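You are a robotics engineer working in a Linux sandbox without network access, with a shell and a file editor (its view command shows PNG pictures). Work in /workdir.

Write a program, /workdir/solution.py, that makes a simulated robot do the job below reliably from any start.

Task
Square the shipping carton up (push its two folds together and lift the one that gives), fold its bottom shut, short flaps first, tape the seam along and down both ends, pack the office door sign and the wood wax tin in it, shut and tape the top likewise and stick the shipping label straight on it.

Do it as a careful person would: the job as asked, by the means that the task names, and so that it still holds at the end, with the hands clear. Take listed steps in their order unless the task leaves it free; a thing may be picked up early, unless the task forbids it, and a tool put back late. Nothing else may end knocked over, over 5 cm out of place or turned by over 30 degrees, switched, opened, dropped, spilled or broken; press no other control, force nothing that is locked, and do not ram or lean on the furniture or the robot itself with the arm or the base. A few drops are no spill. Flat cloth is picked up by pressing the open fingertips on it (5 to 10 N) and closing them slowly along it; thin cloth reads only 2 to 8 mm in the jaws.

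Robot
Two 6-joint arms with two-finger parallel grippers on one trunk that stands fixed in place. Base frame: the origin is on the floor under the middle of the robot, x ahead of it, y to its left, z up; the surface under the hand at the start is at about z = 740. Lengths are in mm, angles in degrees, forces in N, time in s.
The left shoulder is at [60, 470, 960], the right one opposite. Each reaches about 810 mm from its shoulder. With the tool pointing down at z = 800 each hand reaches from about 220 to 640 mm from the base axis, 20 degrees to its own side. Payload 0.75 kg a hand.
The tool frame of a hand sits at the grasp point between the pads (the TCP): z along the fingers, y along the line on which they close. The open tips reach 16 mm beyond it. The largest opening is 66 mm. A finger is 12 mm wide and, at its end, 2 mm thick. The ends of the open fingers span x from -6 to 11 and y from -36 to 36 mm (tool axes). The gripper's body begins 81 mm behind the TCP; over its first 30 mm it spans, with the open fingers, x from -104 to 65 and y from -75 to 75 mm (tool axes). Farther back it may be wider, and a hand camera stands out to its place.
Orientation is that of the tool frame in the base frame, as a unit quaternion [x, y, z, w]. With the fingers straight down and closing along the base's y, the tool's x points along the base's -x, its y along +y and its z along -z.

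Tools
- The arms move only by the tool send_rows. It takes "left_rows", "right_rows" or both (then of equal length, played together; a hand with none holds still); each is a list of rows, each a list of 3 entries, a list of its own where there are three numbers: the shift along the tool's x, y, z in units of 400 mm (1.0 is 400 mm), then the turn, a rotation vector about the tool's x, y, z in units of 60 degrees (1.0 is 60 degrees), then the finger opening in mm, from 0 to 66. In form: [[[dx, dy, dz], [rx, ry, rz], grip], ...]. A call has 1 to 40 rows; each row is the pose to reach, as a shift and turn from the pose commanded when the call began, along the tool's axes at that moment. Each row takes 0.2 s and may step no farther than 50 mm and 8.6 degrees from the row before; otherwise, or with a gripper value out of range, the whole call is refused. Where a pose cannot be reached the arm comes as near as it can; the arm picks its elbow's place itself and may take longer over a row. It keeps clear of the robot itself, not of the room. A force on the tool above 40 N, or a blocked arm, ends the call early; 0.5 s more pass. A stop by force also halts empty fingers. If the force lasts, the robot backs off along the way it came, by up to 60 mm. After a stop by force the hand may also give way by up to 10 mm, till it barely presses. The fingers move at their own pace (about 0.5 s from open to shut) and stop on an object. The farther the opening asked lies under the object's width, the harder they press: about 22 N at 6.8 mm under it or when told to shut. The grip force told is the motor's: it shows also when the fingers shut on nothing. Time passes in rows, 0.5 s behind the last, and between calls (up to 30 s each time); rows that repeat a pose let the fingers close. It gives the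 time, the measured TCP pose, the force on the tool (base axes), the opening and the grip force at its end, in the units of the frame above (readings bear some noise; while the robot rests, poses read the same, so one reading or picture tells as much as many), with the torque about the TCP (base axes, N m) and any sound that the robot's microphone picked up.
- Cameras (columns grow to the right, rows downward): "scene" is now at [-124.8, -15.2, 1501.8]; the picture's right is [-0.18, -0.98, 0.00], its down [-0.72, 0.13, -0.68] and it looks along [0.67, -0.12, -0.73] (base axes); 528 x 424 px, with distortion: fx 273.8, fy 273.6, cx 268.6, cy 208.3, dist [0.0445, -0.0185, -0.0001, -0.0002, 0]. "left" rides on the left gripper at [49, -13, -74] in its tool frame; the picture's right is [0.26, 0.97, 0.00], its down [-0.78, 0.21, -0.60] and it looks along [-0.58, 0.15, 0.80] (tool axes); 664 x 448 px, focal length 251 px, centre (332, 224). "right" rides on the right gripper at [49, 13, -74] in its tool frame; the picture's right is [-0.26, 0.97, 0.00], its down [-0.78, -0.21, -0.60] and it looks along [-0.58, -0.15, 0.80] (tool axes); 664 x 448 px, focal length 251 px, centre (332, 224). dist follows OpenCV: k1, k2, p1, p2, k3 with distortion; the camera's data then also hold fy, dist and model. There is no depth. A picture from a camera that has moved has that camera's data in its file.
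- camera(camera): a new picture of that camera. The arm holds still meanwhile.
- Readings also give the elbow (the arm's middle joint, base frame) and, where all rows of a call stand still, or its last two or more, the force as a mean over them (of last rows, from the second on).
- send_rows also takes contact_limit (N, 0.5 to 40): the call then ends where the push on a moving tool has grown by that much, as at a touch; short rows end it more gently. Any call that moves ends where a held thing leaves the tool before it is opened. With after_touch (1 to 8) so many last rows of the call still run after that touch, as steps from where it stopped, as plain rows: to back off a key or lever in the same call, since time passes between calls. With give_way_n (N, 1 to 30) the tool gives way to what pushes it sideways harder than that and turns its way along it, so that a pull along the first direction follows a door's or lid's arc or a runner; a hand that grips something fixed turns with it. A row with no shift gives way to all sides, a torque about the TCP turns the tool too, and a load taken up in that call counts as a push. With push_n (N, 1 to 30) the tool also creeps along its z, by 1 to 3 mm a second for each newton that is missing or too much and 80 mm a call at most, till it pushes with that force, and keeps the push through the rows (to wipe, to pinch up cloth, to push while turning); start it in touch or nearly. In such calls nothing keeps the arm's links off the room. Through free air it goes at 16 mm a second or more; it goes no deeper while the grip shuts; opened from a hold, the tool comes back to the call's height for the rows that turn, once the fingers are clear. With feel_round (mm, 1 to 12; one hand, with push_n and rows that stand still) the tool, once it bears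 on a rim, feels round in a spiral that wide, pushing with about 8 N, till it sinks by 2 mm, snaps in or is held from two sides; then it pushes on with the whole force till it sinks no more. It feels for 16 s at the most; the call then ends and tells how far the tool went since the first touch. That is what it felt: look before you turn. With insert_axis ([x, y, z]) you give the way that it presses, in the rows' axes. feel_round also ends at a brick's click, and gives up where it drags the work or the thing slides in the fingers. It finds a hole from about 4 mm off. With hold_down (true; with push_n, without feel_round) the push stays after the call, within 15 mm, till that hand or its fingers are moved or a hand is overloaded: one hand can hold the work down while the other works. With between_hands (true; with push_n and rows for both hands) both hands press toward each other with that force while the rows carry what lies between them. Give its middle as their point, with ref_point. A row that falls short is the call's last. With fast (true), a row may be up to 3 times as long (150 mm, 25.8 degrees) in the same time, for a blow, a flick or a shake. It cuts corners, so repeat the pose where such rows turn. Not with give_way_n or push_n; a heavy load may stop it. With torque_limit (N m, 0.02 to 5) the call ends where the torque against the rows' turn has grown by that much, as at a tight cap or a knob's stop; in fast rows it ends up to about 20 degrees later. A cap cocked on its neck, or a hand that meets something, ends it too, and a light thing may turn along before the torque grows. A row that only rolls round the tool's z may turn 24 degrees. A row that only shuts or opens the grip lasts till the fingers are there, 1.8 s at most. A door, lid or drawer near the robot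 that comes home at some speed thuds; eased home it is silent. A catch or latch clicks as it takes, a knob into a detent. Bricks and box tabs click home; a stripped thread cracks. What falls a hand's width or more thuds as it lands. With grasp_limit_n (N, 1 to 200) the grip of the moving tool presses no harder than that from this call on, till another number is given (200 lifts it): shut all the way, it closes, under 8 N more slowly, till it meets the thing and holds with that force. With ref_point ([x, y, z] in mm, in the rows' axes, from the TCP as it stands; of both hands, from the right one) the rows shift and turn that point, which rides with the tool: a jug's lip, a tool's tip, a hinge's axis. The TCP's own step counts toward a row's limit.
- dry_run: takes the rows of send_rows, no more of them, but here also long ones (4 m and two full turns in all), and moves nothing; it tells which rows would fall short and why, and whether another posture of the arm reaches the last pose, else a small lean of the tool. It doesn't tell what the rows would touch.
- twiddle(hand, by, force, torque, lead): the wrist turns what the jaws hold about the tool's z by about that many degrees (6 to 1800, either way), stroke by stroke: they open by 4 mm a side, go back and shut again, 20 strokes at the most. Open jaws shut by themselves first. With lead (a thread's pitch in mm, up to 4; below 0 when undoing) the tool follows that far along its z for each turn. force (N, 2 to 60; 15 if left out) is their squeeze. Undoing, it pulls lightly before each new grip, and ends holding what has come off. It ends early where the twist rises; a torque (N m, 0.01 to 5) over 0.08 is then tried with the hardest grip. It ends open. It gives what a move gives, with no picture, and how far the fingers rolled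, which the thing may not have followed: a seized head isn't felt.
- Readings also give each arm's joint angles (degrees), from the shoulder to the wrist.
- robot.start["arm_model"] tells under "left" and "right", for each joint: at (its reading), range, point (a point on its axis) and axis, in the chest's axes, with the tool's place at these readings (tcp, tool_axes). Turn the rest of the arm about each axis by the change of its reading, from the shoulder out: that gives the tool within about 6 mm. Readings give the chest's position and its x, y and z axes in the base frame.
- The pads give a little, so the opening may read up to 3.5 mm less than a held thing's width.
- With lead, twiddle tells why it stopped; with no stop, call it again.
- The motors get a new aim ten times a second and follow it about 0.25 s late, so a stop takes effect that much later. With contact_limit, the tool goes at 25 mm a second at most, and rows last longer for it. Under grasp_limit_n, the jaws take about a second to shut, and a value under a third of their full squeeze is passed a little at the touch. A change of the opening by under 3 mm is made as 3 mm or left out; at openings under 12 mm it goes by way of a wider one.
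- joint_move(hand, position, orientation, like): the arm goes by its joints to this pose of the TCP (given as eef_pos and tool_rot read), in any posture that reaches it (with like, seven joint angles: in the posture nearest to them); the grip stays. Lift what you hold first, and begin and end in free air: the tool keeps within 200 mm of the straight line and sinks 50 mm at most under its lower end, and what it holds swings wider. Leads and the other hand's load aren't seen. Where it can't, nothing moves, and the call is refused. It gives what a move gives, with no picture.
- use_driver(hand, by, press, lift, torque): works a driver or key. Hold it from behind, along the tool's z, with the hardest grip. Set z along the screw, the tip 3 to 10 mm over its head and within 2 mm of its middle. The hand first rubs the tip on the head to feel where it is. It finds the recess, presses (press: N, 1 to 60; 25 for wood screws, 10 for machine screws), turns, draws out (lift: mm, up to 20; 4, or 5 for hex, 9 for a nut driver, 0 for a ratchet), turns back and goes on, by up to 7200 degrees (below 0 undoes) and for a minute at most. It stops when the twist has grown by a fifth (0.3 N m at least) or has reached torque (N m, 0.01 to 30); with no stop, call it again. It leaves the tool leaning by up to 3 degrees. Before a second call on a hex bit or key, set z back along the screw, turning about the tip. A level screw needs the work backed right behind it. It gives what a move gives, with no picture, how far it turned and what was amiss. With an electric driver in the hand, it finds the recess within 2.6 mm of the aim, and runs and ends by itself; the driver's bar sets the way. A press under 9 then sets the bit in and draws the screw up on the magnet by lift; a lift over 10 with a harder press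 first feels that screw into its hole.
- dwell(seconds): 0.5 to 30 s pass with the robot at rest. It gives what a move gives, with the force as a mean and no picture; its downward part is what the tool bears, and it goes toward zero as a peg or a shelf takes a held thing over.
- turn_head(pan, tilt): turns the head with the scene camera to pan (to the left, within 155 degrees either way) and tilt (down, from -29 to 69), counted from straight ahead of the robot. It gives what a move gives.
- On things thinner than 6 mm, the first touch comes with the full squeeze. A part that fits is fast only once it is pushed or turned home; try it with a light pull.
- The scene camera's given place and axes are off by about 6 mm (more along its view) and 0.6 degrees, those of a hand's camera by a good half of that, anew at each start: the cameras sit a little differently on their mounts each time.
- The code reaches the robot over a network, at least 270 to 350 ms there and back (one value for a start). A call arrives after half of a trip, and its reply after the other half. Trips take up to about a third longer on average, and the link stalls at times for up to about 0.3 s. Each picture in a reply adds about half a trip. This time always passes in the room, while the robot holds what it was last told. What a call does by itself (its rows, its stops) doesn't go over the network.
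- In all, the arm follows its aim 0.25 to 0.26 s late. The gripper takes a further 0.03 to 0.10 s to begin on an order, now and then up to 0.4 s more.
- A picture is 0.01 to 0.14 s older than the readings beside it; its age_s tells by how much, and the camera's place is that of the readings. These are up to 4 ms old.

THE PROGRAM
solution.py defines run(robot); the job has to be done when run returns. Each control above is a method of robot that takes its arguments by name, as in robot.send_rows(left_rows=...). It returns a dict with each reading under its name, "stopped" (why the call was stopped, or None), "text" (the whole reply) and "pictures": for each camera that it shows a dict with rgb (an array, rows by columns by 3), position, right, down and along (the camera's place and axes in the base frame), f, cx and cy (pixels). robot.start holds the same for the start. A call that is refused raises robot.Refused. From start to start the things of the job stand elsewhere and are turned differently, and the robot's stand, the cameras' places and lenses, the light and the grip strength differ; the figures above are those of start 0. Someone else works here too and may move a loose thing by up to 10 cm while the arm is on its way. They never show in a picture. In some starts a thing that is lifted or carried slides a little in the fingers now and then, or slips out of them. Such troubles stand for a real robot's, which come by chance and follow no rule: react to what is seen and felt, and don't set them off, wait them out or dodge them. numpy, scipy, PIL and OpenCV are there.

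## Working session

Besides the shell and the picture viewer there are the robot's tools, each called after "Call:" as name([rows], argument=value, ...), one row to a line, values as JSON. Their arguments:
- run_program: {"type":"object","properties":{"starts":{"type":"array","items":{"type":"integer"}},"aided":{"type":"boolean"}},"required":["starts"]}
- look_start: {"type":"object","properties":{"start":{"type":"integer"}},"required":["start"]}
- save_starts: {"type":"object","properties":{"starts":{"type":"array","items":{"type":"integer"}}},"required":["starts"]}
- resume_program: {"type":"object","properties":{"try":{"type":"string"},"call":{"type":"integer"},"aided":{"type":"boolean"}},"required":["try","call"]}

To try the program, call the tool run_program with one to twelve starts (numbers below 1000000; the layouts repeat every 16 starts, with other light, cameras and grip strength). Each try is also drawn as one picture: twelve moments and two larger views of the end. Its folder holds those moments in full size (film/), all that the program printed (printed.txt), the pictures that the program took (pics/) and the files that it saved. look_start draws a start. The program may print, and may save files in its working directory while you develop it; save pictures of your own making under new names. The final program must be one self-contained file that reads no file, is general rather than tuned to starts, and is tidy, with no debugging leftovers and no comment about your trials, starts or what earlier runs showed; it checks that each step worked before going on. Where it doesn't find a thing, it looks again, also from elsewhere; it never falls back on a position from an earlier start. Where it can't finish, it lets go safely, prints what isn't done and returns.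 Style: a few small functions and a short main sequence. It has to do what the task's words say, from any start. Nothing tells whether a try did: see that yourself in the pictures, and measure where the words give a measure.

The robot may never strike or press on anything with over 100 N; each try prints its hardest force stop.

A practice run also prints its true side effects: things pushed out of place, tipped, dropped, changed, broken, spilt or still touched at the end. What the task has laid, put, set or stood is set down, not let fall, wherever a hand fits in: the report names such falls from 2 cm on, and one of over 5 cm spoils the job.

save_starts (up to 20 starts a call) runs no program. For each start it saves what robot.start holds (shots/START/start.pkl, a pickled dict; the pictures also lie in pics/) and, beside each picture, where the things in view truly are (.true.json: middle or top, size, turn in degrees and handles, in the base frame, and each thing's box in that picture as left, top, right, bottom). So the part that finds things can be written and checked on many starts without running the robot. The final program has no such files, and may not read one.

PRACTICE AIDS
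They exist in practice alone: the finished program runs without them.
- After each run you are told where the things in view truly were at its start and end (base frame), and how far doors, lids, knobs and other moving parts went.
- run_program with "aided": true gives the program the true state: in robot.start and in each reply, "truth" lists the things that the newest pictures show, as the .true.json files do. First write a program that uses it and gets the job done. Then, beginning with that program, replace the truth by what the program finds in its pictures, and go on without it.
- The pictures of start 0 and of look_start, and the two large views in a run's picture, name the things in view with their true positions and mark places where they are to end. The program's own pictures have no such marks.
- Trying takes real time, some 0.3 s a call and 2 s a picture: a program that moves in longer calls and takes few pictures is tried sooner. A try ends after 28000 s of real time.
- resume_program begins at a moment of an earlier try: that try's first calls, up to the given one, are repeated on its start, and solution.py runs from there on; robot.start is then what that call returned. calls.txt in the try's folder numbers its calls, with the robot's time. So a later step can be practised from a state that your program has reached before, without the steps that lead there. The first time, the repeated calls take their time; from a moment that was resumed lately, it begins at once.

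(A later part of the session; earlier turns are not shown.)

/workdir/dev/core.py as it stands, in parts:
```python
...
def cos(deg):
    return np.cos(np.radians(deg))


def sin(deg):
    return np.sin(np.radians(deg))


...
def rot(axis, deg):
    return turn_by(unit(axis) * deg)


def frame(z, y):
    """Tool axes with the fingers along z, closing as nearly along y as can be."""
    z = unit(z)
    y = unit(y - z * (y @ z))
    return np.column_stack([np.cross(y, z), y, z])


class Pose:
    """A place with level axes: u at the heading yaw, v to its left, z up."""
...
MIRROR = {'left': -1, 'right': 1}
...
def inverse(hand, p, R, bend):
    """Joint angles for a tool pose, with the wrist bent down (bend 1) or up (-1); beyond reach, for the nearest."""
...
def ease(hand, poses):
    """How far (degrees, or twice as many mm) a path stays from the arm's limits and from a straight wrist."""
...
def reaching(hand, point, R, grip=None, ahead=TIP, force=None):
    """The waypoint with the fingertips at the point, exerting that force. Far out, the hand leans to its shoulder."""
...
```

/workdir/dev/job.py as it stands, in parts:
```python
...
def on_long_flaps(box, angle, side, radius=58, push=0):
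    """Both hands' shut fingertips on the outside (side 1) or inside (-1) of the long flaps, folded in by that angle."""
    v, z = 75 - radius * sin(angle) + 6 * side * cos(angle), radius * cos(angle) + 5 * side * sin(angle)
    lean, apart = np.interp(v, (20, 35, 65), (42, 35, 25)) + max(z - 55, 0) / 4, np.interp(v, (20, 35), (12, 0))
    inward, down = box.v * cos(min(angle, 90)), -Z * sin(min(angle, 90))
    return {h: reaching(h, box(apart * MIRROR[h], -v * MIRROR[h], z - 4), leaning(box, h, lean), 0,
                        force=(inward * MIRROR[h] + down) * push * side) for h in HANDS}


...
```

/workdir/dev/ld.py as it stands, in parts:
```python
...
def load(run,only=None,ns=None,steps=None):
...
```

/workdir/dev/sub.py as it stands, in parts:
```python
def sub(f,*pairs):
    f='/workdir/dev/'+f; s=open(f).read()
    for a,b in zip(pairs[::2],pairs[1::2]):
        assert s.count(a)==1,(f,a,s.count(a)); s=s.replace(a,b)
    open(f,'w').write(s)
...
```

```bash
cd /workdir; cat dev/dbg.py dev/mk.py dev/sub.py dev/s.sh dev/p.sh dev/show.py dev/ld.py dev/fk.sh
```

```text
# ---------------------------------------------------------------- DEV ONLY
import pickle as _pk, base64 as _b64, traceback as _tb, json as _js
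np.set_printoptions(precision=1, suppress=True, linewidth=190)
class _D: n=0; log={}; out=open('log.txt','w'); pics=[]; truth=None; t=0; known={}; step=0
def P_(*a): print(*a,file=_D.out,flush=True)
def T(name):
    for x in _D.truth or []:
        if x['name']==name: return x
def I_(v): return '['+' '.join('%d'%round(float(x)) for x in v)+']'
def tstate():
    o=[]
    for x in _D.truth or []:
        n=x['name']
        if n.startswith('shipping carton'):
            n=''.join(w[0] for w in n.split()[2:]) if 'back' not in n else 'B'+''.join(w[0] for w in n.split()[3:])
            if 'now' in x:
                if abs(x['now'])>1 and n not in('Bw','rw') and not(n.endswith('bf') and _D.step>8 and x['now']>86): o.append('%s=%.0f'%(n,x['now']))
            elif n=='': o.append('C%s y%.0f t%s'%(I_(x['centre']),x['yaw'],x.get('tilt')))
    return ' '.join(sorted(o))
_call=Bot.call
def call(self,name,**a):
    r=_call(self,name,**a); _D.n+=1; _D.t=r.get('clock',_D.t)
    if r.get('truth'):
        _D.truth=r['truth']
        for x in r['truth']:
            if x['name'] in ('office door sign','wood wax tin','red tape gun','label feeder','leaflet','shipping label'):
                old=_D.known.get(x['name'])
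                if old is not None and norm(V(*x['centre'])-old)>8 and not any(a.grip<1 for a in self.arms.values()) and (x['name'] in('label feeder','leaflet') or x['centre'][2]<775): P_('   MOVED',x['name'],I_(old),I_(x['centre']),x.get('tilt'))
                _D.known[x['name']]=V(*x['centre'])
    if name=='camera':
        _D.pics.append((_D.n,a['camera'],{k:v for k,v in r['pictures'][a['camera']].items() if k!='rgb'},_pk.loads(_pk.dumps({h:x.__dict__ for h,x in self.arms.items()})),_D.truth,dict(errors=self.errors,gains=self.gains.get(a['camera']),bench=_bs(_D.bench),step=_D.step)))
        cv2.imwrite('p%03d_%s.png'%(_D.n,a['camera']),r['pictures'][a['camera']]['rgb'][:,:,::-1])
        if _D.step: P_('#%d pic %s'%(_D.n,a['camera']))
    ex=[l for l in r['text'].split('\n') if not l.startswith(('left_','right_','chest','head','clock','left joints','right joints','taken','stops so','stopped'))]
    if ex: P_('   !',' | '.join(ex)[:200])
    return r
Bot.call=call
_play=Bot.play
def play(self,dense,options):
    st=_play(self,dense,options)
    s='#%d %.0fs %s'%(_D.n,_D.t,next((f.name for f in _tb.extract_stack()[::-1] if f.name not in('play','push_on','move','fly','hover','rest','grip','settle','go','take','let_go','press_down')),''))
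    for h in dense:
        a=self.arms[h]; m=-a.miss()
        s+=' %s%s e%s F%s w%.0f'%(h[0].upper(),I_(a.pose[0]),I_(m[:3]),I_(a.force),a.width)
    if _D.step: P_(s,('STOP '+st[11:70]) if st else '',tstate())
    return st
Bot.play=play
_tp=Bench.taped
def taped(self):
    line=[self.box(u) for u in range(-105,106,15)]+[self.box(-114,0,z) for z in range(-10,-61,-10)]
    w=self.view.at(self.view.warm,np.array([[p+self.box.v*v for v in range(-52,53,2)] for p in line])); e=w-(w[:,:1]+w[:,-1:])/2; m=e>.13
    r=_tp(self); P_('   TAPED',r,I_(100*np.minimum(e[:,22],e[:,30])),'mid',I_([(np.arange(-52,53,2)[k].mean() if k.any() else 99) for k in m[[0,3,7,11,14,16]]])); return r
Bench.taped=taped
_hd=Bench.holds
def holds(self,thing):
    g=self.glance; vs=[]; self.glance=lambda *a:(vs.append(g(*a)),vs[0])[1]
    r=_hd(self,thing); del self.glance; floor=np.array([self.box(u,v,-78) for u in range(-90,91,4) for v in range(-56,57,4)])
    P_('   HOLDS',thing.name,r,['%.3f'%vs[0].at(vs[0].colours[c][1],floor).mean() for c in('wood','lid')]); return r
Bench.holds=holds
def _pv(p): return None if p is None else (*p.values,p.o[2])
def _vp(v): return None if v is None else Pose(*v)
def _bs(b): return dict(edge=b.edge,site=_pv(b.site),box=_pv(b.box),shape=b.shape and b.shape.__name__,state=b.state,grip=b.grip,things=[(_pv(t.place),_pv(t.home),t.held) for t in b.things])
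def _restore(b,s):
    b.edge,b.site,b.box,b.shape,b.state,b.grip=s['edge'],_vp(s['site']),_vp(s['box']),s['shape'] and globals()[s['shape']],s['state'],s['grip']
    for t,(p,h,held) in zip(b.things,s['things']): t.place,t.home,t.held=_vp(p),_vp(h),held
def _mark(bot,bench):
    _D.log[_D.n]=_pk.dumps(({h:a.__dict__ for h,a in bot.arms.items()},bot.errors,bot.gains,_bs(bench),_D.n,_D.step))
    _pk.dump(_D.log,open('states.pkl','wb')); _pk.dump(_D.pics,open('pics.pkl','wb'))
def tbox():
    c=T('shipping carton inside')
    if c and c['top'][2]>800: return V(*c['top'][:2]),c['yaw']
    c=T('shipping carton inside'); a,b=T('shipping carton'),T('shipping carton back wall')
    if a and b and a.get('tilt',0)>60: return (V(*a['centre'])+V(*b['centre']))[:2]/2,a['yaw']
    if a and a.get('tilt',0)<30 and c: return (V(*c['top'])+bearing(c['yaw']+90)*45)[:2],c['yaw']
_sc=Bench.sight_carton
def sight_carton(self,view,states,guess,reach,turns):
    m,shape,x=r=_sc(self,view,states,guess,reach,turns); t=tbox()
    P_('   CARTON %s %.2f'%(shape.__name__,m),I_(x),'err '+I_([*(x[:2]-t[0]),wrap(x[2]-t[1],180)]) if t else '',tstate())
    return r
Bench.sight_carton=sight_carton
_TN={'door sign':'office door sign','wax tin':'wood wax tin','tape gun':'red tape gun','label':'shipping label'}
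_sight=Thing.sight
def sight(self,view,guess,reach,turns):
    p=_sight(self,view,guess,reach,turns); t=T(_TN[self.name]); m=search(view,self.colour,self.shape,guess,reach,turns if len(self.turns)>1 else [0])[0]
    P_('   SIGHT',self.name,view.name,'%.2f'%m,p and I_(p.values),'err '+str(V(*(p.o[:2]-t['centre'][:2]),wrap(p.yaw-t['yaw']-90*(self.name=='label'),180)*(self.name!='wax tin'))) if p and t else t and t['centre'])
    return p
Thing.sight=sight
_sg=sight_grip
def sight_grip(bot,bench):
    try: _sg(bot,bench)
    finally:
        g=T('red tape gun'); e=''
        if g:
            (p,R),(A,pt)=bot.right.pose,gun_grip(bench.grip); e=R.T@(p-R@A.T@pt-V(*g['centre']))
        P_('   GRIP',bench.grip,e)
_go=Taper.go
def troller(self):
    g,c=T('red tape gun'),T('shipping carton inside')
    if not(g and c and g.get('handles')): return ''
    b=self.bench.box; tb=Pose(*c['top'][:2],b.yaw+wrap(c['yaw']-b.yaw,180),b.o[2]); R=self.bot.right.pose[1]@gun_grip(self.bench.grip)[0].T
    d=unit(V(*g['centre'])-V(*g['handles'][0])); n=unit(R[:,2]-d*(d@R[:,2])); x=rot(n,-10.2)@d; y=np.cross(n,x)
    return 'true %s slope %.0f box %s'%(I_(tb.local(V(*g['centre'])+x*141.5-y*50.5)),np.degrees(np.arctan2(-x[2],x@tb.u)),I_([*b.local(tb.o)[:2],tb.yaw-b.yaw]))
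def go(self,*a,**k):
    h=len(self.bot.heard); r=_go(self,*a,**k); P_('   roller',I_(a),I_(r),troller(self),'F'+I_(self.bot.right.force@np.column_stack([self.bench.box.u,self.bench.box.v,Z])),'w%.0f'%self.bot.right.width,self.bot.heard[h:]); return r
Taper.go=go
CAMP={'left':V(49,-13,-74),'right':V(49,13,-74)}
def camaxes(h):
    s=1 if h=='left' else -1
    a=unit(V(-.58,.15*s,.8)); r=unit(V(.26*s,.97,0)); r=unit(r-a*(r@a)); return np.column_stack([r,np.cross(a,r),a])
def dview(h,eye,target,up):
    a=unit(target-eye); r=unit(np.cross(a,up)); R=np.column_stack([r,np.cross(a,r),a])@camaxes(h).T
    return eye-R@CAMP[h],R
def look(b,h,eye,target):
    opts=[]
    for a in range(0,360,30):
        d=unit(target-eye); up=rot(d,a)@unit(np.cross(d,Y+X*.1)); p=dview(h,eye,target,up); opts.append((min(ease(h,[p]),20)+min(p[0][2]-TIP-780,0)+min((p[0]+p[1]@V(-104,0,-95))[2]-800,0)-norm(turn_of(p[1].T@b.arms[h].aim[1]))/30,p))
    e,p=max(opts,key=lambda o:o[0])
    if e>-3: b.fly(**{h:p}); b.view(h); b.move(**{h:(b.arms[h].aim[0]+Z*80,)})
def run(robot):
    global TRIES; TRIES=globals().get('DEVTRIES',2)
    st=robot.start; extra=0
    if 'left_eef_pos' not in st:
        st=robot.dwell(seconds=.5); extra=1; r0=robot
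        class W:
            start=st
            def __getattr__(s,k): return getattr(r0,k)
        robot=W()
    bot=Bot(robot); bench=_D.bench=Bench(bot); _D.truth=st.get('truth')
    if globals().get('RESUME'):
        arms,bot.errors,bot.gains,s,_D.n,_D.step=_pk.loads(_b64.b64decode(RESUME)); _D.n+=extra; _restore(bench,s)
        for h in HANDS: bot.arms[h].__dict__.update(arms[h])
    steps=plan(bench); out=[]
    try:
        if 'exp' in globals(): exp(bot,bench); globals().setdefault('LAST',0)
        while _D.step<min(len(steps),globals().get('LAST',99)):
            name,step,*args=steps[_D.step]; _mark(bot,bench); P_('=== %d %s #%d %.0fs'%(_D.step,name,_D.n,_D.t))
            def logged(*a):
                try: step(*a)
                except Trouble as t: P_('*** TROUBLE',t); raise
            if not persist(bot,bench,logged,*args): print('FAILED at',name); P_('*** FAILED'); break
            _D.step+=1
    except Exception:
        P_(_tb.format_exc()); print(_tb.format_exc()[-600:])
    _mark(bot,bench); P_('=== end %d #%d %.0fs'%(_D.step,_D.n,_D.t)); print('step',_D.step,'%.0fs'%_D.t)
import sys,glob,pickle,base64,os
# mk.py LAST [run call] | mk.py final | mk.py x.py run call   (x.py defines exp(bot,bench); call is a picture or step mark)
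a=sys.argv[1:]
open('/workdir/solution.py','w').write('def run(robot): raise SystemExit("build failed")')
parts=[p for p in open('/workdir/dev/parts.txt').read().split()]
src=''.join(open('/workdir/dev/'+p).read() for p in parts+['dbg.py']*(a[0]!='final'))
if a[0].endswith('.py'): src+='\n'+open('/workdir/dev/'+a[0]).read()
elif a[0]!='final': src+='\nLAST=%s\n'%a[0]
if len(a)>1:
    run=sorted(glob.glob('/workdir/runs/'+a[1]+'*'))[-1]; n=int(a[2])
    st=pickle.load(open(run+'/states.pkl','rb')).get(n)
    if st is None:
        ps=pickle.load(open(run+'/pics.pkl','rb')); _,name,c,arms,truth,x=[p for p in ps if p[0]==n][0]
        gains={p[1]:p[5]['gains'] for p in ps if p[5]['gains'] is not None}
        st=pickle.dumps((arms,x['errors'],gains,x['bench'],n,x['step']))
    src+='\nRESUME=%r\n'%base64.b64encode(st).decode()
    print(run)
open('/workdir/solution.py','w').write(src); compile(src,'s','exec')
def sub(f,*pairs):
    f='/workdir/dev/'+f; s=open(f).read()
    for a,b in zip(pairs[::2],pairs[1::2]):
        assert s.count(a)==1,(f,a,s.count(a)); s=s.replace(a,b)
    open(f,'w').write(s)
def cut(f,a,b,new):
    f='/workdir/dev/'+f; s=open(f).read(); assert s.count(a)==1,(a,s.count(a)); i=s.index(a); j=s.index(b,i+1) if b else len(s)
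    open(f,'w').write(s[:i]+new+s[j:])
# s.sh run [pattern]: summary lines of all starts of a run
for r in /workdir/runs/$1_*; do echo "## $(basename $r)"; grep -E "${2:-^===|TROUBLE|FAILED|STOP|MOVED|Error|CARTON}" $r/log.txt | sed 's/  */ /g' | cut -c1-${3:-170}; done
# p.sh run_start from to: log lines between two call numbers
r=$(ls -d /workdir/runs/$1* | head -1); awk -v a=$2 -v b=$3 '/^#[0-9]/{n=substr($1,2)+0} n>=a&&n<=b' $r/log.txt | sed 's/  */ /g' | grep -v "${5:-pic }" | cut -c1-${4:-190}
import sys,glob,os,pickle,numpy as np
from PIL import Image, ImageDraw
sys.path.insert(0,'/workdir/dev'); from ov import proj
# show.py [run] [slice|n1,n2] [cols] [scale]
a=sys.argv[1:]
runs=sorted(glob.glob('/workdir/runs/*'))
run=runs[-1] if not a or a[0]=='-' else [r for r in runs if a[0] in os.path.basename(r)][-1]
ps=pickle.load(open(run+'/pics.pkl','rb'))
if len(a)>1 and a[1]!='-':
    ps=eval('ps[%s]'%a[1]) if ':' in a[1] else [p for p in ps if p[0] in [int(x) for x in a[1].split(',')]]
cols=int(a[2]) if len(a)>2 else 3; sc=float(a[3]) if len(a)>3 else 0.7
w,h=int(664*sc),int(448*sc)
W=Image.new('RGB',(w*cols,h*((len(ps)+cols-1)//cols)))
for k,(n,name,c,*_) in enumerate(ps):
    im=Image.open(run+'/p%03d_%s.png'%(n,name)).convert('RGB').point(lambda v:255*(v/255)**.8)
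    if name=='scene':
        u,v=proj(c,[[float(os.environ.get('CX',400)),float(os.environ.get('CY',-130)),float(os.environ.get('CZ',880))]])[0]; s=c['f']*float(os.environ.get('ZM',.45))
        im=im.crop((int(u-s),int(v-s*.675),int(u+s),int(v+s*.675)))
    elif c['down'][2]>0: im=im.rotate(180)
    im=im.resize((w,h),Image.LANCZOS)
    ImageDraw.Draw(im).text((3,3),'%d %s'%(n,name),fill=(255,255,0))
    W.paste(im,((k%cols)*w,(k//cols)*h))
W.save('/tmp/m.png'); print(run,len(ps))
import sys,glob,json,pickle,os,time; sys.path.insert(0,'/workdir/dev')
exec(''.join(open('/workdir/dev/'+p).read() for p in open('/workdir/dev/parts.txt').read().split()))
exec('def draw'+open('/workdir/dev/vt.py').read().split('def draw')[1])
np.set_printoptions(precision=1,suppress=True,linewidth=170)
def load(run,only=None,ns=None,steps=None):
    run=sorted(glob.glob('/workdir/runs/'+run))[-1] if '/' not in run else run
    out=[]
    for n,name,c,arms,truth,x in pickle.load(open(run+'/pics.pkl','rb')):
        if only and name not in only or ns and n not in ns or steps and x['step'] not in steps: continue
        c=dict(c); c['rgb']=cv2.imread(run+'/p%03d_%s.png'%(n,name))[:,:,::-1]
        v=View(c,name,arms[name]['q'] if name in HANDS else None,x['errors'][name],x['gains']); v.rgb=c['rgb']; v.n=n; v.arms=arms; v.th={t['name']:t for t in truth or []}; v.x=x; v.run=run
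        b=x['bench']['box']; v.box=b and Pose(*b); out.append(v)
    return out
cd /workdir/dev; (python3 fake.py 0 1 2 3 4 5 6 7 > /tmp/f1 2>&1 & python3 fake.py 8 9 10 11 12 13 14 15 > /tmp/f2 2>&1; wait); cat /tmp/f1 /tmp/f2 | sed "s/'//g; s/  */ /g; s/: //g" | paste -sd' ' | sed 's/ \([0-9]* edge\)/\n\1/g' | cut -c1-330
```

```bash
cd /workdir/dev; cat > a.py <<'E'
from ld import *
def leaning(box, hand, lean):
    return frame(-Z * cos(lean) - box.u * MIRROR[hand] * sin(lean), box.v * MIRROR[hand])
for top in (921,847):
  for x in (340,390):
    for yaw in (-22,-35,-48):
        box=Pose(x,-90,yaw,top); s='%d %d %d'%(top,x,yaw)
        for hand,other in (('right','left'),('left','right')):
            out=MIRROR[hand]
            for flip in (0,180):
                def hold(height):
                    axes = rot(box.u, -10 * out) @ leaning(box, other, 15)@rot(Z,flip)
                    return reaching(other, box(-70 * out, 85 * out, 44) - axes[:, 2] * height, axes, 0, 0)
                s+=' | %s f%d e%.0f q6 %.0f q4 %.0f'%(other[0],flip,ease(other,[hold(85),hold(0)]),*inverse(other,*hold(0)[:2],1)[[5,3]])
        print(s)
E
python3 a.py; cat ../runs/076_start13/log.txt | cut -c1-200
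```

```text
921 340 -22 | l f0 e35 q6 -137 q4 -3 | l f180 e45 q6 43 q4 -3 | r f0 e32 q6 48 q4 19 | r f180 e32 q6 -132 q4 19
921 340 -35 | l f0 e15 q6 -157 q4 4 | l f180 e42 q6 23 q4 4 | r f0 e39 q6 61 q4 19 | r f180 e39 q6 -119 q4 19
921 340 -48 | l f0 e-4 q6 -176 q4 9 | l f180 e32 q6 4 q4 9 | r f0 e45 q6 77 q4 18 | r f180 e45 q6 -103 q4 18
921 390 -22 | l f0 e29 q6 -143 q4 -1 | l f180 e35 q6 37 q4 -1 | r f0 e27 q6 47 q4 18 | r f180 e27 q6 -133 q4 18
921 390 -35 | l f0 e10 q6 -162 q4 5 | l f180 e29 q6 18 q4 5 | r f0 e36 q6 59 q4 19 | r f180 e36 q6 -121 q4 19
921 390 -48 | l f0 e-7 q6 -179 q4 10 | l f180 e18 q6 1 q4 10 | r f0 e43 q6 73 q4 18 | r f180 e43 q6 -107 q4 18
847 340 -22 | l f0 e35 q6 -137 q4 -3 | l f180 e40 q6 43 q4 -3 | r f0 e45 q6 44 q4 20 | r f180 e36 q6 -136 q4 20
847 340 -35 | l f0 e14 q6 -158 q4 4 | l f180 e41 q6 22 q4 4 | r f0 e48 q6 56 q4 21 | r f180 e48 q6 -124 q4 21
847 340 -48 | l f0 e-6 q6 -178 q4 10 | l f180 e38 q6 2 q4 10 | r f0 e41 q6 71 q4 21 | r f180 e41 q6 -109 q4 21
847 390 -22 | l f0 e29 q6 -143 q4 -1 | l f180 e38 q6 37 q4 -1 | r f0 e40 q6 43 q4 19 | r f180 e35 q6 -137 q4 19
847 390 -35 | l f0 e8 q6 -164 q4 6 | l f180 e36 q6 16 q4 6 | r f0 e49 q6 54 q4 20 | r f180 e46 q6 -126 q4 20
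847 390 -48 | l f0 e-6 q6 178 q4 11 | l f180 e32 q6 -2 q4 11 | r f0 e45 q6 68 q4 21 | r f180 e45 q6 -112 q4 21
=== 6 fold its short bottom flaps #157 0s
#158 363s carton L[347 181 1080] e[2 -2 -9] F[2 -2 0] w0 R[254 -433 1074] e[-1 1 -2] F[1 0 2] w0  Bbf=-7 Btf=1 C[451 -32 866] y136 t90 fbf=-8 lw=94
#159 369s carton L[252 403 1070] e[1 -1 -2] F[2 -1 1] w0 R[230 -488 1069] e[0 2 -1] F[1 1 1] w0  Bbf=-7 C[451 -32 866] y136 t90
#160 370s carton L[240 429 1068] e[0 -1 -2] F[1 -2 2] w0 R[229 -488 1068] e[-1 2 -2] F[1 1 1] w0  Bbf=-7 C[451 -32 866] y136 t90
#161 pic scene
   CARTON inverted 0.88 [407 -92 -44 94 -9 0 -7 -1] err [9 -5 0] Bbf=-7 C[451 -32 866] y136 t90
#162 378s fold_short_flap L[313 265 1052] e[-1 4 -7] F[-2 1 -1] w48 R[538 -173 1045] e[1 -3 -13] F[-5 -3 -3] w0  Bbf=-7 Btf=1 C[451 -32 866] y136 t90 fbf=-8 lw=94
#163 385s fold_short_flap L[391 93 1039] e[1 3 -10] F[-2 3 -2] w48 R[549 -161 1046] e[1 -1 -12] F[-5 -4 -2] w0  Bbf=-7 C[451 -32 866] y136 t90 fbf=-8 lw=94
#164 387s fold_short_flap L[411 44 1036] e[0 1 -10] F[-4 5 -3] w48 R[549 -160 1046] e[1 -1 -12] F[-5 -2 -1] w0  Bbf=-7 C[451 -32 866] y136 t90 fbf=-8 lw=94
#165 pic scene
#166 389s fold_short_flap L[416 18 959] e[0 0 -6] F[0 0 1] w48 R[550 -161 979] e[0 -3 -11] F[-4 -3 -1] w0  Bbf=-7 Btf=1 C[451 -32 866] y136 t90 fbf=-8 lw=94
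   ! left hand out of reach, approached as far as the arm can: row 1 (row 1: joint 6 at its end (1 is at the shoulder); short by 6.0 mm and 2.0 degrees)
#167 390s fold_short_flap L[416 18 958] e[1 -1 5] F[-1 1 1] w48 R[550 -158 986] e[0 3 8] F[-7 -3 -1] w0 STOP ut of reach Bbf=-7 Btf=1 C[451 -32 866] y136 t90 fbf=-8 lw=94
*** TROUBLE a pose is out of reach
#168 392s back_off L[415 17 958] e[0 -1 5] F[0 1 1] w48  Bbf=-7 Btf=1 C[451 -32 866] y136 t90 fbf=-8 lw=94
#169 394s back_off L[411 24 1028] e[-3 -3 -2] F[-4 3 -2] w48  Bbf=-7 Btf=1 C[451 -32 866] y136 t90 fbf=-8 lw=94
#170 396s back_off R[551 -158 987] e[2 4 9] F[3 1 1] w30  Bbf=-7 Btf=1 C[451 -32 866] y136 t90 fbf=-8 lw=94
#171 397s back_off R[549 -162 1029] e[0 8 -1] F[8 3 2] w30  Bbf=-7 Btf=1 C[451 -32 866] y136 t90 fbf=-8 lw=94
#174 406s withdraw L[333 206 1039] e[-1 -2 -9] F[3 -2 2] w48 R[241 -479 1066] e[1 0 -2] F[1 1 1] w30  Bbf=-7 Btf=1 C[451 -32 866] y136 t90 fbf=-8 lw=94
#175 413s withdraw L[256 390 1064] e[0 -2 -3] F[2 0 1] w48 R[230 -490 1066] e[0 0 -4] F[1 1 1] w30  Bbf=-7 C[451 -32 866] y136 t90
#176 415s withdraw L[240 430 1067] e[0 0 -3] F[1 -1 1] w48 R[230 -491 1066] e[0 -1 -4] F[1 1 -1] w30  Bbf=-7 C[451 -32 866] y136 t90
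#177 pic scene
   CARTON inverted 0.88 [407 -92 -44 94 -9 0 -7 -1] err [9 -5 0] Bbf=-7 C[451 -32 866] y136 t90
#178 422s fold_short_flap L[312 264 1052] e[-2 3 -7] F[-2 1 -1] w48 R[537 -174 1045] e[0 -3 -13] F[-5 -2 -1] w0  Bbf=-7 Btf=1 C[451 -32 866] y136 t90 fbf=-8 lw=94
#179 429s fold_short_flap L[390 93 1039] e[0 3 -10] F[-2 4 -2] w48 R[549 -162 1044] e[1 -2 -14] F[-4 -3 -2] w0  Bbf=-7 C[451 -32 866] y136 t90 fbf=-8 lw=94
#180 432s fold_short_flap L[411 44 1035] e[1 0 -11] F[-4 4 -2] w48 R[549 -161 1045] e[1 -2 -13] F[-5 -2 -2] w0  Bbf=-7 C[451 -32 866] y136 t90 fbf=-8 lw=94
#181 pic scene
   ! left hand out of reach, approached as far as the arm can: row 2 (row 2: joint 6 at its end (1 is at the shoulder); short by 29.0 mm and 1.0 degrees)
#182 433s fold_short_flap L[414 35 1013] e[1 0 0] F[1 -1 1] w48 R[550 -161 1003] e[0 0 0] F[-2 -1 0] w0 STOP ut of reach Bbf=-7 Btf=1 C[451 -32 866] y136 t90 fbf=-8 lw=94
*** TROUBLE a pose is out of reach
#183 435s back_off L[413 34 1011] e[0 0 -1] F[1 0 2] w48  Bbf=-7 Btf=1 C[451 -32 866] y136 t90 fbf=-8 lw=94
#184 436s back_off L[410 39 1028] e[-2 -4 -13] F[5 -5 2] w48  Bbf=-7 Btf=1 C[451 -32 866] y136 t90 fbf=-8 lw=94
#185 438s back_off R[550 -161 1000] e[0 0 -3] F[-6 -2 -3] w30  Bbf=-7 Btf=1 C[451 -32 866] y136 t90 fbf=-8 lw=94
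#186 440s back_off R[547 -167 1019] e[0 3 -13] F[7 4 2] w30  Bbf=-7 Btf=1 C[451 -32 866] y136 t90 fbf=-8 lw=94
#189 449s withdraw L[332 214 1038] e[-1 -2 -9] F[2 -2 1] w48 R[241 -479 1066] e[1 0 -2] F[2 0 1] w30  Bbf=-7 Btf=1 C[451 -32 866] y136 t90 fbf=-8 lw=94
#190 455s withdraw L[256 392 1063] e[0 -1 -3] F[2 -1 0] w48 R[230 -489 1068] e[0 1 -2] F[2 1 1] w30  Bbf=-7 C[451 -32 866] y136 t90
#191 457s withdraw L[240 429 1067] e[0 -1 -3] F[1 -1 1] w48 R[230 -489 1067] e[0 1 -3] F[1 1 2] w30  Bbf=-7 C[451 -32 866] y136 t90
*** FAILED
=== end 6 #191 457s
```

```bash
cd /workdir/dev; cat > a.py <<'E'
from ld import *
def leaning(box, hand, lean):
    return frame(-Z * cos(lean) - box.u * MIRROR[hand] * sin(lean), box.v * MIRROR[hand])
for top in (921,847):
  for x in (340,410):
    for yaw in (-22,-35,-48):
        box=Pose(x,-90,yaw,top); s='%d %d %d'%(top,x,yaw)
        for hand,other in (('right','left'),('left','right')):
            out=MIRROR[hand]
            for lean,flip in ((25,0),(35,0),(25,180),(35,180)):
                def hold(height):
                    axes = rot(box.u, -10 * out) @ leaning(box, other, lean)@rot(Z,flip)
                    return reaching(other, box(-70 * out, 85 * out, 44) - axes[:, 2] * height, axes, 0, 0)
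                s+=' | %s%d f%d e%.0f'%(other[0],lean,flip,ease(other,[hold(85),hold(0)]))
        s+=' || Lpush'
        for lean,p in ((12,box(-146,-56,122)),(7,box(-73,-46,30)),(0,box(-76,0,-38)),(-3,box(-83,0,-50))):
            w=reaching('left',p,leaning(box,'left',lean)); s+=' %.0f(%.0f)'%(ease('left',[w]),inverse('left',*w[:2],1)[5])
        print(s)
E
python3 a.py; grep -n "site" bench.py job.py | head -20; python3 -c "
import json;L=json.load(open('edges.json'));print(L)"
```

```text
921 340 -22 | l25 f0 e41 | l35 f0 e33 | l25 f180 e41 | l35 f180 e33 | r25 f0 e24 | r35 f0 e16 | r25 f180 e24 | r35 f180 e16 || Lpush 9(-122) 9(-129) 9(-134) 9(-134)
921 340 -35 | l25 f0 e20 | l35 f0 e26 | l25 f180 e39 | l35 f180 e26 | r25 f0 e34 | r35 f0 e27 | r25 f180 e34 | r35 f180 e27 || Lpush 9(-137) 8(-143) 12(-148) 12(-148)
921 340 -48 | l25 f0 e-3 | l35 f0 e-2 | l25 f180 e41 | l35 f180 e26 | r25 f0 e42 | r35 f0 e38 | r25 f180 e42 | r35 f180 e38 || Lpush 20(-152) 9(-157) 10(-162) 9(-163)
921 410 -22 | l25 f0 e34 | l35 f0 e32 | l25 f180 e43 | l35 f180 e32 | r25 f0 e13 | r35 f0 e8 | r25 f180 e13 | r35 f180 e8 || Lpush 8(-129) 9(-135) 8(-140) 7(-140)
921 410 -35 | l25 f0 e11 | l35 f0 e17 | l25 f180 e43 | l35 f180 e28 | r25 f0 e27 | r35 f0 e20 | r25 f180 e27 | r35 f180 e20 || Lpush 9(-144) 8(-149) 8(-154) 8(-154)
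921 410 -48 | l25 f0 e-6 | l35 f0 e-4 | l25 f180 e37 | l35 f180 e31 | r25 f0 e37 | r35 f0 e33 | r25 f180 e37 | r35 f180 e33 || Lpush 12(-160) 7(-164) 3(-169) 3(-169)
847 340 -22 | l25 f0 e29 | l35 f0 e23 | l25 f180 e29 | l35 f180 e23 | r25 f0 e36 | r35 f0 e27 | r25 f180 e31 | r35 f180 e27 || Lpush 8(-121) 8(-128) 13(-134) 13(-134)
847 340 -35 | l25 f0 e21 | l35 f0 e14 | l25 f180 e27 | l35 f180 e14 | r25 f0 e46 | r35 f0 e38 | r25 f180 e39 | r35 f180 e33 || Lpush 26(-135) 10(-142) 18(-148) 16(-148)
847 340 -48 | l25 f0 e-6 | l35 f0 e-6 | l25 f180 e30 | l35 f180 e14 | r25 f0 e46 | r35 f0 e49 | r25 f180 e46 | r35 f180 e39 || Lpush 22(-150) 15(-157) 10(-162) 9(-163)
847 410 -22 | l25 f0 e32 | l35 f0 e21 | l25 f180 e32 | l35 f180 e21 | r25 f0 e27 | r35 f0 e15 | r25 f180 e27 | r35 f180 e15 || Lpush 9(-128) 7(-135) 8(-140) 7(-140)
847 410 -35 | l25 f0 e10 | l35 f0 e16 | l25 f180 e31 | l35 f180 e16 | r25 f0 e39 | r35 f0 e31 | r25 f180 e39 | r35 f180 e31 || Lpush 18(-143) 9(-149) 7(-154) 8(-155)
847 410 -48 | l25 f0 e-3 | l35 f0 e1 | l25 f180 e35 | l35 f180 e20 | r25 f0 e49 | r35 f0 e43 | r25 f180 e49 | r35 f180 e41 || Lpush 13(-159) 8(-164) 3(-169) 3(-169)
bench.py:64:        self.edge = self.site = self.box = self.shape = self.state = self.view = self.grip = None
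bench.py:208:    bench.site = Pose(max(340, bench.edge + 75), -90, -35)
job.py:165:    tube, goal = Pose(*bench.box(shift)[:2], bench.box.yaw), bench.site
job.py:245:    """Slides and turns the standing carton on the table, with the open fingers astride two opposite corners."""
job.py:276:    bring(bot, bench, bench.site, inverted, SKEW, OPEN)
job.py:378:        bring(bot, bench, bench.site, shape, *states)
job.py:539:    bring(bot, bench, bench.site, shape, FOLDED, AJAR, SHUT)
job.py:586:    box = bring(bot, bench, bench.site, upright, SHUT)
[236.0, 244.0, 226.0, 274.0, 236.0, 272.0, 320.0, 234.0, 288.0, 226.0, 298.0, 230.0, 232.0, 328.0, 222.0, 224.0]
```

```bash
cd /workdir; for r in runs/075_*; do echo $r; awk '/=== 4/,/=== 6/' $r/log.txt | grep -E "CARTON|===" | cut -c1-130; done; awk '/=== 4/,/=== 5/' runs/075_start13/log.txt | cut -c1-170
```

```text
runs/075_start0
=== 4 square it up #180 387s
   CARTON inverted 0.89 [350 -92 -36 74 -1 1 1 -1] err [-20 7 0] C[414 -36 866] y144 t90 lw=75
   CARTON inverted 0.86 [334 -88 -32 88 -2 0 0 -2] err [-7 -5 -1] Bbf=-1 C[381 -18 866] y149 t90 lw=86
=== 5 spread its long bottom flaps #195 431s
   CARTON inverted 0.87 [333 -87 -32 86 -2 2 0 -1] err [-8 -4 -1] Bbf=-1 C[381 -18 866] y149 t90 lw=86
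=== 6 fold its short bottom flaps #204 455s
runs/075_start11
=== 4 square it up #115 244s
   CARTON inverted 0.86 [356 -93 -35 74 -1 1 0 -2] err [-4 13 0] C[404 -44 866] y145 t90 lw=75
   CARTON inverted 0.86 [335 -89 -32 86 -1 3 0 -2] err [8 2 0] Bbf=-2 C[368 -26 866] y148 t90 lw=87
=== 5 spread its long bottom flaps #130 287s
   CARTON inverted 0.86 [335 -89 -32 86 -2 3 0 -2] err [8 2 0] Bbf=-2 C[368 -26 866] y148 t90 lw=87
=== 6 fold its short bottom flaps #139 312s
runs/075_start13
=== 4 square it up #133 287s
   CARTON inverted 0.84 [424 -106 -36 75 -3 0 1 1] err [-10 12 -1] Bbf=-2 C[479 -55 866] y145 t90
   CARTON inverted 0.86 [407 -93 -33 88 -2 0 -1 0] err [2 0 0] Bbf=-3 C[447 -28 866] y147 t90
=== 5 spread its long bottom flaps #148 331s
   CARTON inverted 0.86 [407 -93 -33 88 -7 0 -2 0] err [2 0 0] Bbf=-3 C[447 -28 866] y147 t90
=== 6 fold its short bottom flaps #157 357s
runs/075_start15
=== 4 square it up #123 252s
   CARTON inverted 0.92 [363 -98 -36 73 -1 0 1 0] err [-17 18 0] C[425 -54 866] y144 t90 lw=74
   CARTON inverted 0.90 [334 -89 -33 88 -2 0 -1 -1] err [-5 5 0] Bbf=-2 C[381 -29 866] y147 t90 lw=88
=== 5 spread its long bottom flaps #138 294s
   CARTON inverted 0.89 [333 -89 -33 87 -2 0 -1 0] err [-6 5 0] Bbf=-2 C[381 -29 866] y147 t90 lw=88
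=== 6 fold its short bottom flaps #147 319s
runs/075_start4
=== 4 square it up #126 275s
   CARTON inverted 0.87 [347 -96 -36 74 -4 1 0 -2] err [-11 15 0] Bbf=-3 C[403 -48 866] y144 t90 lw=74
   CARTON inverted 0.87 [336 -90 -33 89 -5 3 0 -3] err [2 2 1] Bbf=-4 C[377 -28 866] y146 t90 lw=88
=== 5 spread its long bottom flaps #141 319s
   CARTON inverted 0.86 [335 -90 -33 88 -5 2 0 -2] err [1 2 1] Bbf=-4 C[377 -28 866] y146 t90 lw=88
=== 6 fold its short bottom flaps #150 344s
runs/075_start8
=== 4 square it up #142 296s
   CARTON inverted 0.87 [381 -92 -36 73 -2 -1 2 0] err [-10 11 0] C[436 -40 866] y144 t90
   CARTON inverted 0.87 [354 -87 -33 85 -3 1 0 0] err [2 -1 0] Bbf=-1 C[394 -21 866] y147 t90
=== 5 spread its long bottom flaps #157 341s
   CARTON inverted 0.85 [355 -88 -32 86 -3 2 0 -2] err [3 -2 1] Bbf=-1 C[394 -21 866] y147 t90
=== 6 fold its short bottom flaps #166 365s
=== 4 square it up #133 287s
#134 pic scene
   CARTON inverted 0.84 [424 -106 -36 75 -3 0 1 1] err [-10 12 -1] Bbf=-2 C[479 -55 866] y145 t90
#135 295s carry L[329 126 1041] e[0 4 -9] F[-3 2 -2] w56 R[450 -234 1035] e[-2 -3 -9] F[-4 -2 -2] w56  Bbf=-2 C[479 -55 866] y145 t90 ftf=1 lw=76
#136 298s carry L[369 -9 1029] e[1 4 -12] F[-4 5 -2] w56 R[478 -202 1031] e[-1 -3 -10] F[-5 -3 -2] w56  Bbf=-2 C[479 -55 866] y145 t90 ftf=1 lw=76
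#137 pic scene
#138 300s carry L[369 -10 957] e[1 2 -10] F[-4 6 -1] w56 R[479 -201 958] e[0 -2 -9] F[2 1 1] w56  Bbf=-2 C[479 -55 866] y145 t90 ftf=1 lw=76
#139 301s carry L[370 -12 961] e[1 1 -6] F[-4 5 -2] w56 R[478 -201 958] e[-1 -2 -9] F[-1 -1 -1] w56  Bbf=-2 C[479 -55 866] y145 t90 ftf=1 lw=76
#140 303s carry L[366 -14 963] e[-2 -1 -4] F[-1 0 2] w3 R[480 -203 958] e[1 -3 -9] F[2 0 0] w2  Bbf=-2 C[481 -61 867] y146 t90 lw=73 rbf=-4
#141 312s carry L[283 3 968] e[-7 -7 -10] F[4 -10 0] w5 R[515 -178 974] e[-9 13 -4] F[-7 1 -2] w6  Bbf=-6 C[373 -13 878] y155 t93 fbf=-8 lbf=-3 lw=135 rbf=4
#142 318s carry L[339 10 976] e[-3 -1 -2] F[-4 5 -3] w2 R[473 -190 968] e[1 1 -10] F[5 3 0] w2  Bbf=-3 C[445 -26 878] y147 t89 fbf=-2 lw=88
#143 319s carry L[340 9 963] e[-1 -2 0] F[2 -5 7] w2 R[473 -190 959] e[1 0 -4] F[4 2 3] w2  Bbf=-3 C[447 -27 866] y147 t90 fbf=-2 ftf=2 lw=88
#144 322s carry L[340 9 962] e[-1 -2 -1] F[2 -1 0] w40 R[473 -190 958] e[1 0 -5] F[5 2 1] w40  Bbf=-3 C[447 -28 866] y147 t90 fbf=-1 ftf=2 lw=88
#145 323s carry L[342 6 1031] e[0 -5 -15] F[0 -1 -2] w40 R[470 -191 1042] e[-2 -1 -4] F[-4 -3 -2] w40  Bbf=-3 C[447 -28 866] y147 t90 fbf=-1 ftf=2 lw=88
#146 329s carton L[264 328 1063] e[0 -3 -3] F[2 -1 0] w40 R[275 -436 1064] e[1 0 -4] F[1 1 1] w40  Bbf=-3 C[447 -28 866] y147 t90 fbf=-1 lw=88
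#147 331s carton L[238 430 1069] e[-2 0 -1] F[1 -1 2] w40 R[230 -489 1068] e[0 1 -2] F[1 0 2] w40  Bbf=-3 C[447 -28 866] y147 t90
#148 pic scene
   CARTON inverted 0.86 [407 -93 -33 88 -2 0 -1 0] err [2 0 0] Bbf=-3 C[447 -28 866] y147 t90
=== 5 spread its long bottom flaps #148 331s
```

```bash
cd /workdir; for r in runs/075_*; do echo $r; awk '/=== 5/,/=== end/' $r/log.txt | grep -E "spread_flaps|CARTON" | head -7 | cut -c1-190; done
```

```text
runs/075_start0
   CARTON inverted 0.87 [333 -87 -32 86 -2 2 0 -1] err [-8 -4 -1] Bbf=-1 C[381 -18 866] y149 t90 lw=86
#197 438s spread_flaps L[290 210 1059] e[-2 4 -9] F[-2 2 -2] w0 R[302 -203 1059] e[0 -4 -7] F[-4 -1 -2] w0  Bbf=-1 Btf=1 C[381 -18 866] y149 t90 fbf=-1 ftf=1 lw=86
#198 443s spread_flaps L[341 -5 1054] e[-1 4 -12] F[-1 4 -1] w0 R[317 -139 1057] e[0 -4 -8] F[-3 -3 -1] w0  Bbf=-1 Btf=1 C[381 -18 866] y149 t90 fbf=-1 ftf=1 lw=86
#199 444s spread_flaps L[347 -36 1051] e[-2 2 -14] F[-2 4 -2] w0 R[317 -139 1057] e[0 -4 -8] F[-3 -2 -1] w0  Bbf=-1 Btf=1 C[381 -18 866] y149 t90 fbf=-1 ftf=1 lw=86
#201 446s spread_flaps L[352 -36 972] e[-2 3 -10] F[-3 6 -1] w0 R[311 -136 969] e[-1 -1 -13] F[5 3 0] w0  Bbf=-2 Btf=1 C[381 -18 867] y148 t90 fbf=-1 ftf=1 lw=86
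#202 448s spread_flaps L[353 -39 979] e[-1 -1 -3] F[-2 6 -1] w0 R[311 -138 975] e[-1 -3 -7] F[2 1 -2] w0  Bbf=-2 Btf=1 C[382 -20 866] y148 t90 fbf=-1 ftf=1 lw=86
#203 452s spread_flaps L[372 -10 976] e[-15 -18 -2] F[1 -9 4] w0 R[286 -169 980] e[1 7 2] F[7 8 2] w0  Bbf=-20 Btf=3 C[379 -21 866] y138 t90 fbf=-21 lw=96
runs/075_start11
   CARTON inverted 0.86 [335 -89 -32 86 -2 3 0 -2] err [8 2 0] Bbf=-2 C[368 -26 866] y148 t90 lw=87
#132 294s spread_flaps L[292 208 1060] e[-1 4 -8] F[-2 2 -1] w0 R[305 -191 1058] e[-1 -3 -8] F[-3 -2 -1] w0  Bbf=-2 C[368 -26 866] y148 t90 fbf=-2 ftf=2 lw=87 rbf=1
#133 300s spread_flaps L[343 -9 1053] e[-1 4 -12] F[-1 5 -1] w0 R[319 -140 1056] e[0 -2 -9] F[-4 -2 0] w0  Bbf=-2 C[368 -26 866] y148 t90 fbf=-2 ftf=2 lw=87 rbf=1
#134 301s spread_flaps L[348 -38 1052] e[-3 3 -13] F[-2 4 0] w0 R[319 -140 1056] e[0 -2 -9] F[-4 -2 -1] w0  Bbf=-2 C[368 -26 866] y148 t90 fbf=-2 ftf=2 lw=87 rbf=1
#136 303s spread_flaps L[351 -38 970] e[-5 2 -12] F[-3 4 -1] w0 R[315 -138 970] e[1 -1 -12] F[2 2 0] w0  Bbf=-2 C[368 -26 866] y148 t90 fbf=-2 ftf=2 lw=87 rbf=1
#137 304s spread_flaps L[357 -41 978] e[2 0 -4] F[-3 5 -1] w0 R[314 -138 977] e[0 0 -5] F[3 3 -1] w0  Bbf=-2 C[368 -26 866] y148 t90 fbf=-2 ftf=2 lw=87 rbf=1
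#138 309s spread_flaps L[376 -13 976] e[-13 -18 -2] F[0 -9 4] w0 R[285 -173 980] e[-2 7 2] F[6 9 1] w0  Bbf=-20 Btf=2 C[363 -29 866] y137 t90 fbf=-20 ftf=-1 lw=96 rbf=1
runs/075_start13
   CARTON inverted 0.86 [407 -93 -33 88 -7 0 -2 0] err [2 0 0] Bbf=-3 C[447 -28 866] y147 t90
#150 339s spread_flaps L[327 206 1057] e[-2 4 -10] F[-1 1 -1] w0 R[369 -192 1057] e[-1 -4 -9] F[-4 -2 -1] w0  Bbf=-3 C[447 -28 866] y147 t90 fbf=-1 ftf=2 lw=88
#151 344s spread_flaps L[413 -17 1051] e[0 1 -14] F[-3 3 -1] w0 R[392 -143 1056] e[2 -2 -9] F[-5 -2 0] w0  Bbf=-3 C[447 -28 866] y147 t90 fbf=-1 ftf=2 lw=88
#152 346s spread_flaps L[422 -43 1051] e[-1 2 -14] F[-2 4 -1] w0 R[393 -143 1056] e[2 -1 -10] F[-4 -1 -2] w0  Bbf=-3 C[447 -28 866] y147 t90 fbf=-1 ftf=2 lw=88
#154 348s spread_flaps L[425 -45 967] e[-4 0 -14] F[-4 4 -1] w0 R[386 -142 967] e[1 0 -15] F[4 3 0] w0  Bbf=-3 C[447 -28 866] y147 t90 fbf=-1 ftf=2 lw=88
#155 349s spread_flaps L[429 -46 976] e[0 -1 -6] F[-4 6 -1] w0 R[386 -143 974] e[1 -1 -8] F[3 2 0] w0  Bbf=-3 C[447 -28 866] y147 t90 fbf=-1 ftf=2 lw=88
#156 354s spread_flaps L[447 -17 972] e[-16 -19 -5] F[1 -10 4] w0 R[357 -176 977] e[-2 7 -1] F[7 7 1] w0  Bbf=-20 Btf=3 C[444 -33 866] y136 t90 fbf=-21 ftf=-1 lw=97
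runs/075_start15
   CARTON inverted 0.89 [333 -89 -33 87 -2 0 -1 0] err [-6 5 0] Bbf=-2 C[381 -29 866] y147 t90 lw=88
#140 301s spread_flaps L[292 209 1059] e[0 4 -9] F[0 3 -1] w0 R[304 -191 1058] e[-1 -3 -8] F[-3 -2 -2] w0  Bbf=-2 C[381 -29 866] y147 t90 fbf=-2 ftf=2 lw=88
#141 307s spread_flaps L[344 -8 1052] e[1 4 -13] F[-3 4 -2] w0 R[318 -139 1057] e[1 -2 -8] F[-2 -1 0] w0  Bbf=-2 C[381 -29 866] y147 t90 fbf=-2 ftf=2 lw=88
#142 308s spread_flaps L[349 -38 1052] e[-1 2 -13] F[-1 4 0] w0 R[318 -139 1057] e[1 -2 -8] F[-2 -2 0] w0  Bbf=-2 C[381 -29 866] y147 t90 fbf=-2 ftf=2 lw=88
#144 310s spread_flaps L[353 -38 968] e[-3 3 -14] F[-2 6 -1] w0 R[313 -138 970] e[2 -1 -12] F[4 4 -1] w0  Bbf=-2 C[381 -29 866] y147 t90 fbf=-2 ftf=2 lw=88
#145 311s spread_flaps L[355 -41 975] e[-1 -1 -6] F[-2 5 -2] w0 R[313 -138 978] e[2 -2 -4] F[4 2 0] w0  Bbf=-2 C[381 -29 866] y147 t90 fbf=-2 ftf=2 lw=88
#146 315s spread_flaps L[376 -12 977] e[-13 -17 0] F[0 -8 6] w0 R[281 -171 980] e[-3 7 2] F[5 7 2] w0  Bbf=-20 C[379 -33 866] y136 t90 fbf=-20 lw=97
runs/075_start4
   CARTON inverted 0.86 [335 -90 -33 88 -5 2 0 -2] err [1 2 1] Bbf=-4 C[377 -28 866] y146 t90 lw=88
#143 326s spread_flaps L[293 209 1058] e[-1 5 -10] F[-2 3 -1] w0 R[305 -192 1058] e[-1 -3 -8] F[-2 -2 -2] w0  Bbf=-4 C[377 -28 866] y146 t90 fbf=-1 ftf=1 lw=88
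#144 332s spread_flaps L[346 -10 1052] e[0 3 -13] F[-2 5 0] w0 R[319 -141 1056] e[0 -3 -9] F[-3 -3 -2] w0  Bbf=-4 C[377 -28 866] y146 t90 fbf=-1 ftf=1 lw=88
#145 333s spread_flaps L[351 -39 1052] e[-2 2 -13] F[-2 5 -2] w0 R[319 -141 1057] e[1 -2 -8] F[-4 -2 0] w0  Bbf=-4 C[377 -28 866] y146 t90 fbf=-1 ftf=1 lw=88
#147 335s spread_flaps L[354 -40 968] e[-4 2 -14] F[-2 7 -1] w0 R[315 -138 970] e[2 0 -12] F[4 3 0] w0  Bbf=-4 C[377 -28 866] y146 t90 fbf=-1 ftf=1 lw=88
#148 336s spread_flaps L[357 -42 974] e[-1 0 -8] F[-2 5 -2] w0 R[315 -139 978] e[2 -1 -4] F[3 2 0] w0  Bbf=-4 C[377 -28 866] y146 t90 fbf=-1 ftf=1 lw=88
#149 341s spread_flaps L[379 -13 975] e[-14 -17 -3] F[2 -9 6] w0 R[284 -172 980] e[-2 6 2] F[6 8 2] w0  Bbf=-20 Btf=2 C[374 -30 866] y135 t90 fbf=-20 lw=98
runs/075_start8
   CARTON inverted 0.85 [355 -88 -32 86 -3 2 0 -2] err [3 -2 1] Bbf=-1 C[394 -21 866] y147 t90
#159 348s spread_flaps L[302 209 1059] e[-1 4 -8] F[-1 3 -2] w0 R[324 -190 1058] e[0 -3 -8] F[-4 -2 -2] w0  Bbf=-1 Btf=1 C[394 -21 866] y147 t90 fbf=-1 ftf=1 lw=87
#160 353s spread_flaps L[364 -7 1052] e[1 4 -13] F[-2 5 -1] w0 R[341 -139 1057] e[1 -2 -8] F[-3 -2 -1] w0  Bbf=-1 Btf=1 C[394 -21 866] y147 t90 fbf=-1 ftf=1 lw=87
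#161 355s spread_flaps L[370 -38 1051] e[-2 2 -14] F[-1 4 -2] w0 R[341 -138 1056] e[1 -2 -9] F[-2 -2 -1] w0  Bbf=-1 Btf=1 C[394 -21 866] y147 t90 fbf=-1 ftf=1 lw=87
#163 357s spread_flaps L[373 -39 970] e[-3 0 -12] F[-2 5 -2] w0 R[337 -137 970] e[3 -1 -12] F[3 2 0] w0  Bbf=-1 Btf=1 C[394 -21 866] y147 t90 fbf=-1 ftf=1 lw=87
#164 358s spread_flaps L[376 -40 973] e[-1 0 -9] F[-1 4 -1] w0 R[335 -137 977] e[2 -1 -5] F[3 2 1] w0  Bbf=-1 Btf=1 C[394 -21 866] y147 t90 fbf=-1 ftf=1 lw=87
#165 362s spread_flaps L[393 -12 974] e[-17 -19 -4] F[0 -9 4] w0 R[305 -171 980] e[-2 7 2] F[7 9 1] w0  Bbf=-20 Btf=3 C[389 -26 866] y136 t90 fbf=-21 lw=97
```

```bash
cd /workdir/dev; python3 - <<'E'
from sub import sub,cut
sub('job.py',"axes = rot(box.u, -10 * out) @ leaning(box, other, 15)","axes = rot(box.u, -10 * out) @ leaning(box, other, 20) @ rot(Z, 90 + 90 * out)",
"""    lean, apart = np.interp(v, (20, 35, 65), (42, 35, 25)) + max(z - 55, 0) / 4, np.interp(v, (20, 35), (12, 0))
""","""    lean = np.interp(v, (20, 35, 65), (42, 35, 25)) + max(z - 55, 0) / 4
    apart = np.interp(v, (20, 35), (12, 0)) if side > 0 else np.interp(v, (55, 75), (0, -10))
""")
E
cd ..; python3 dev/mk.py 99 075_start13 157
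```

```text
/workdir/runs/075_start13
```

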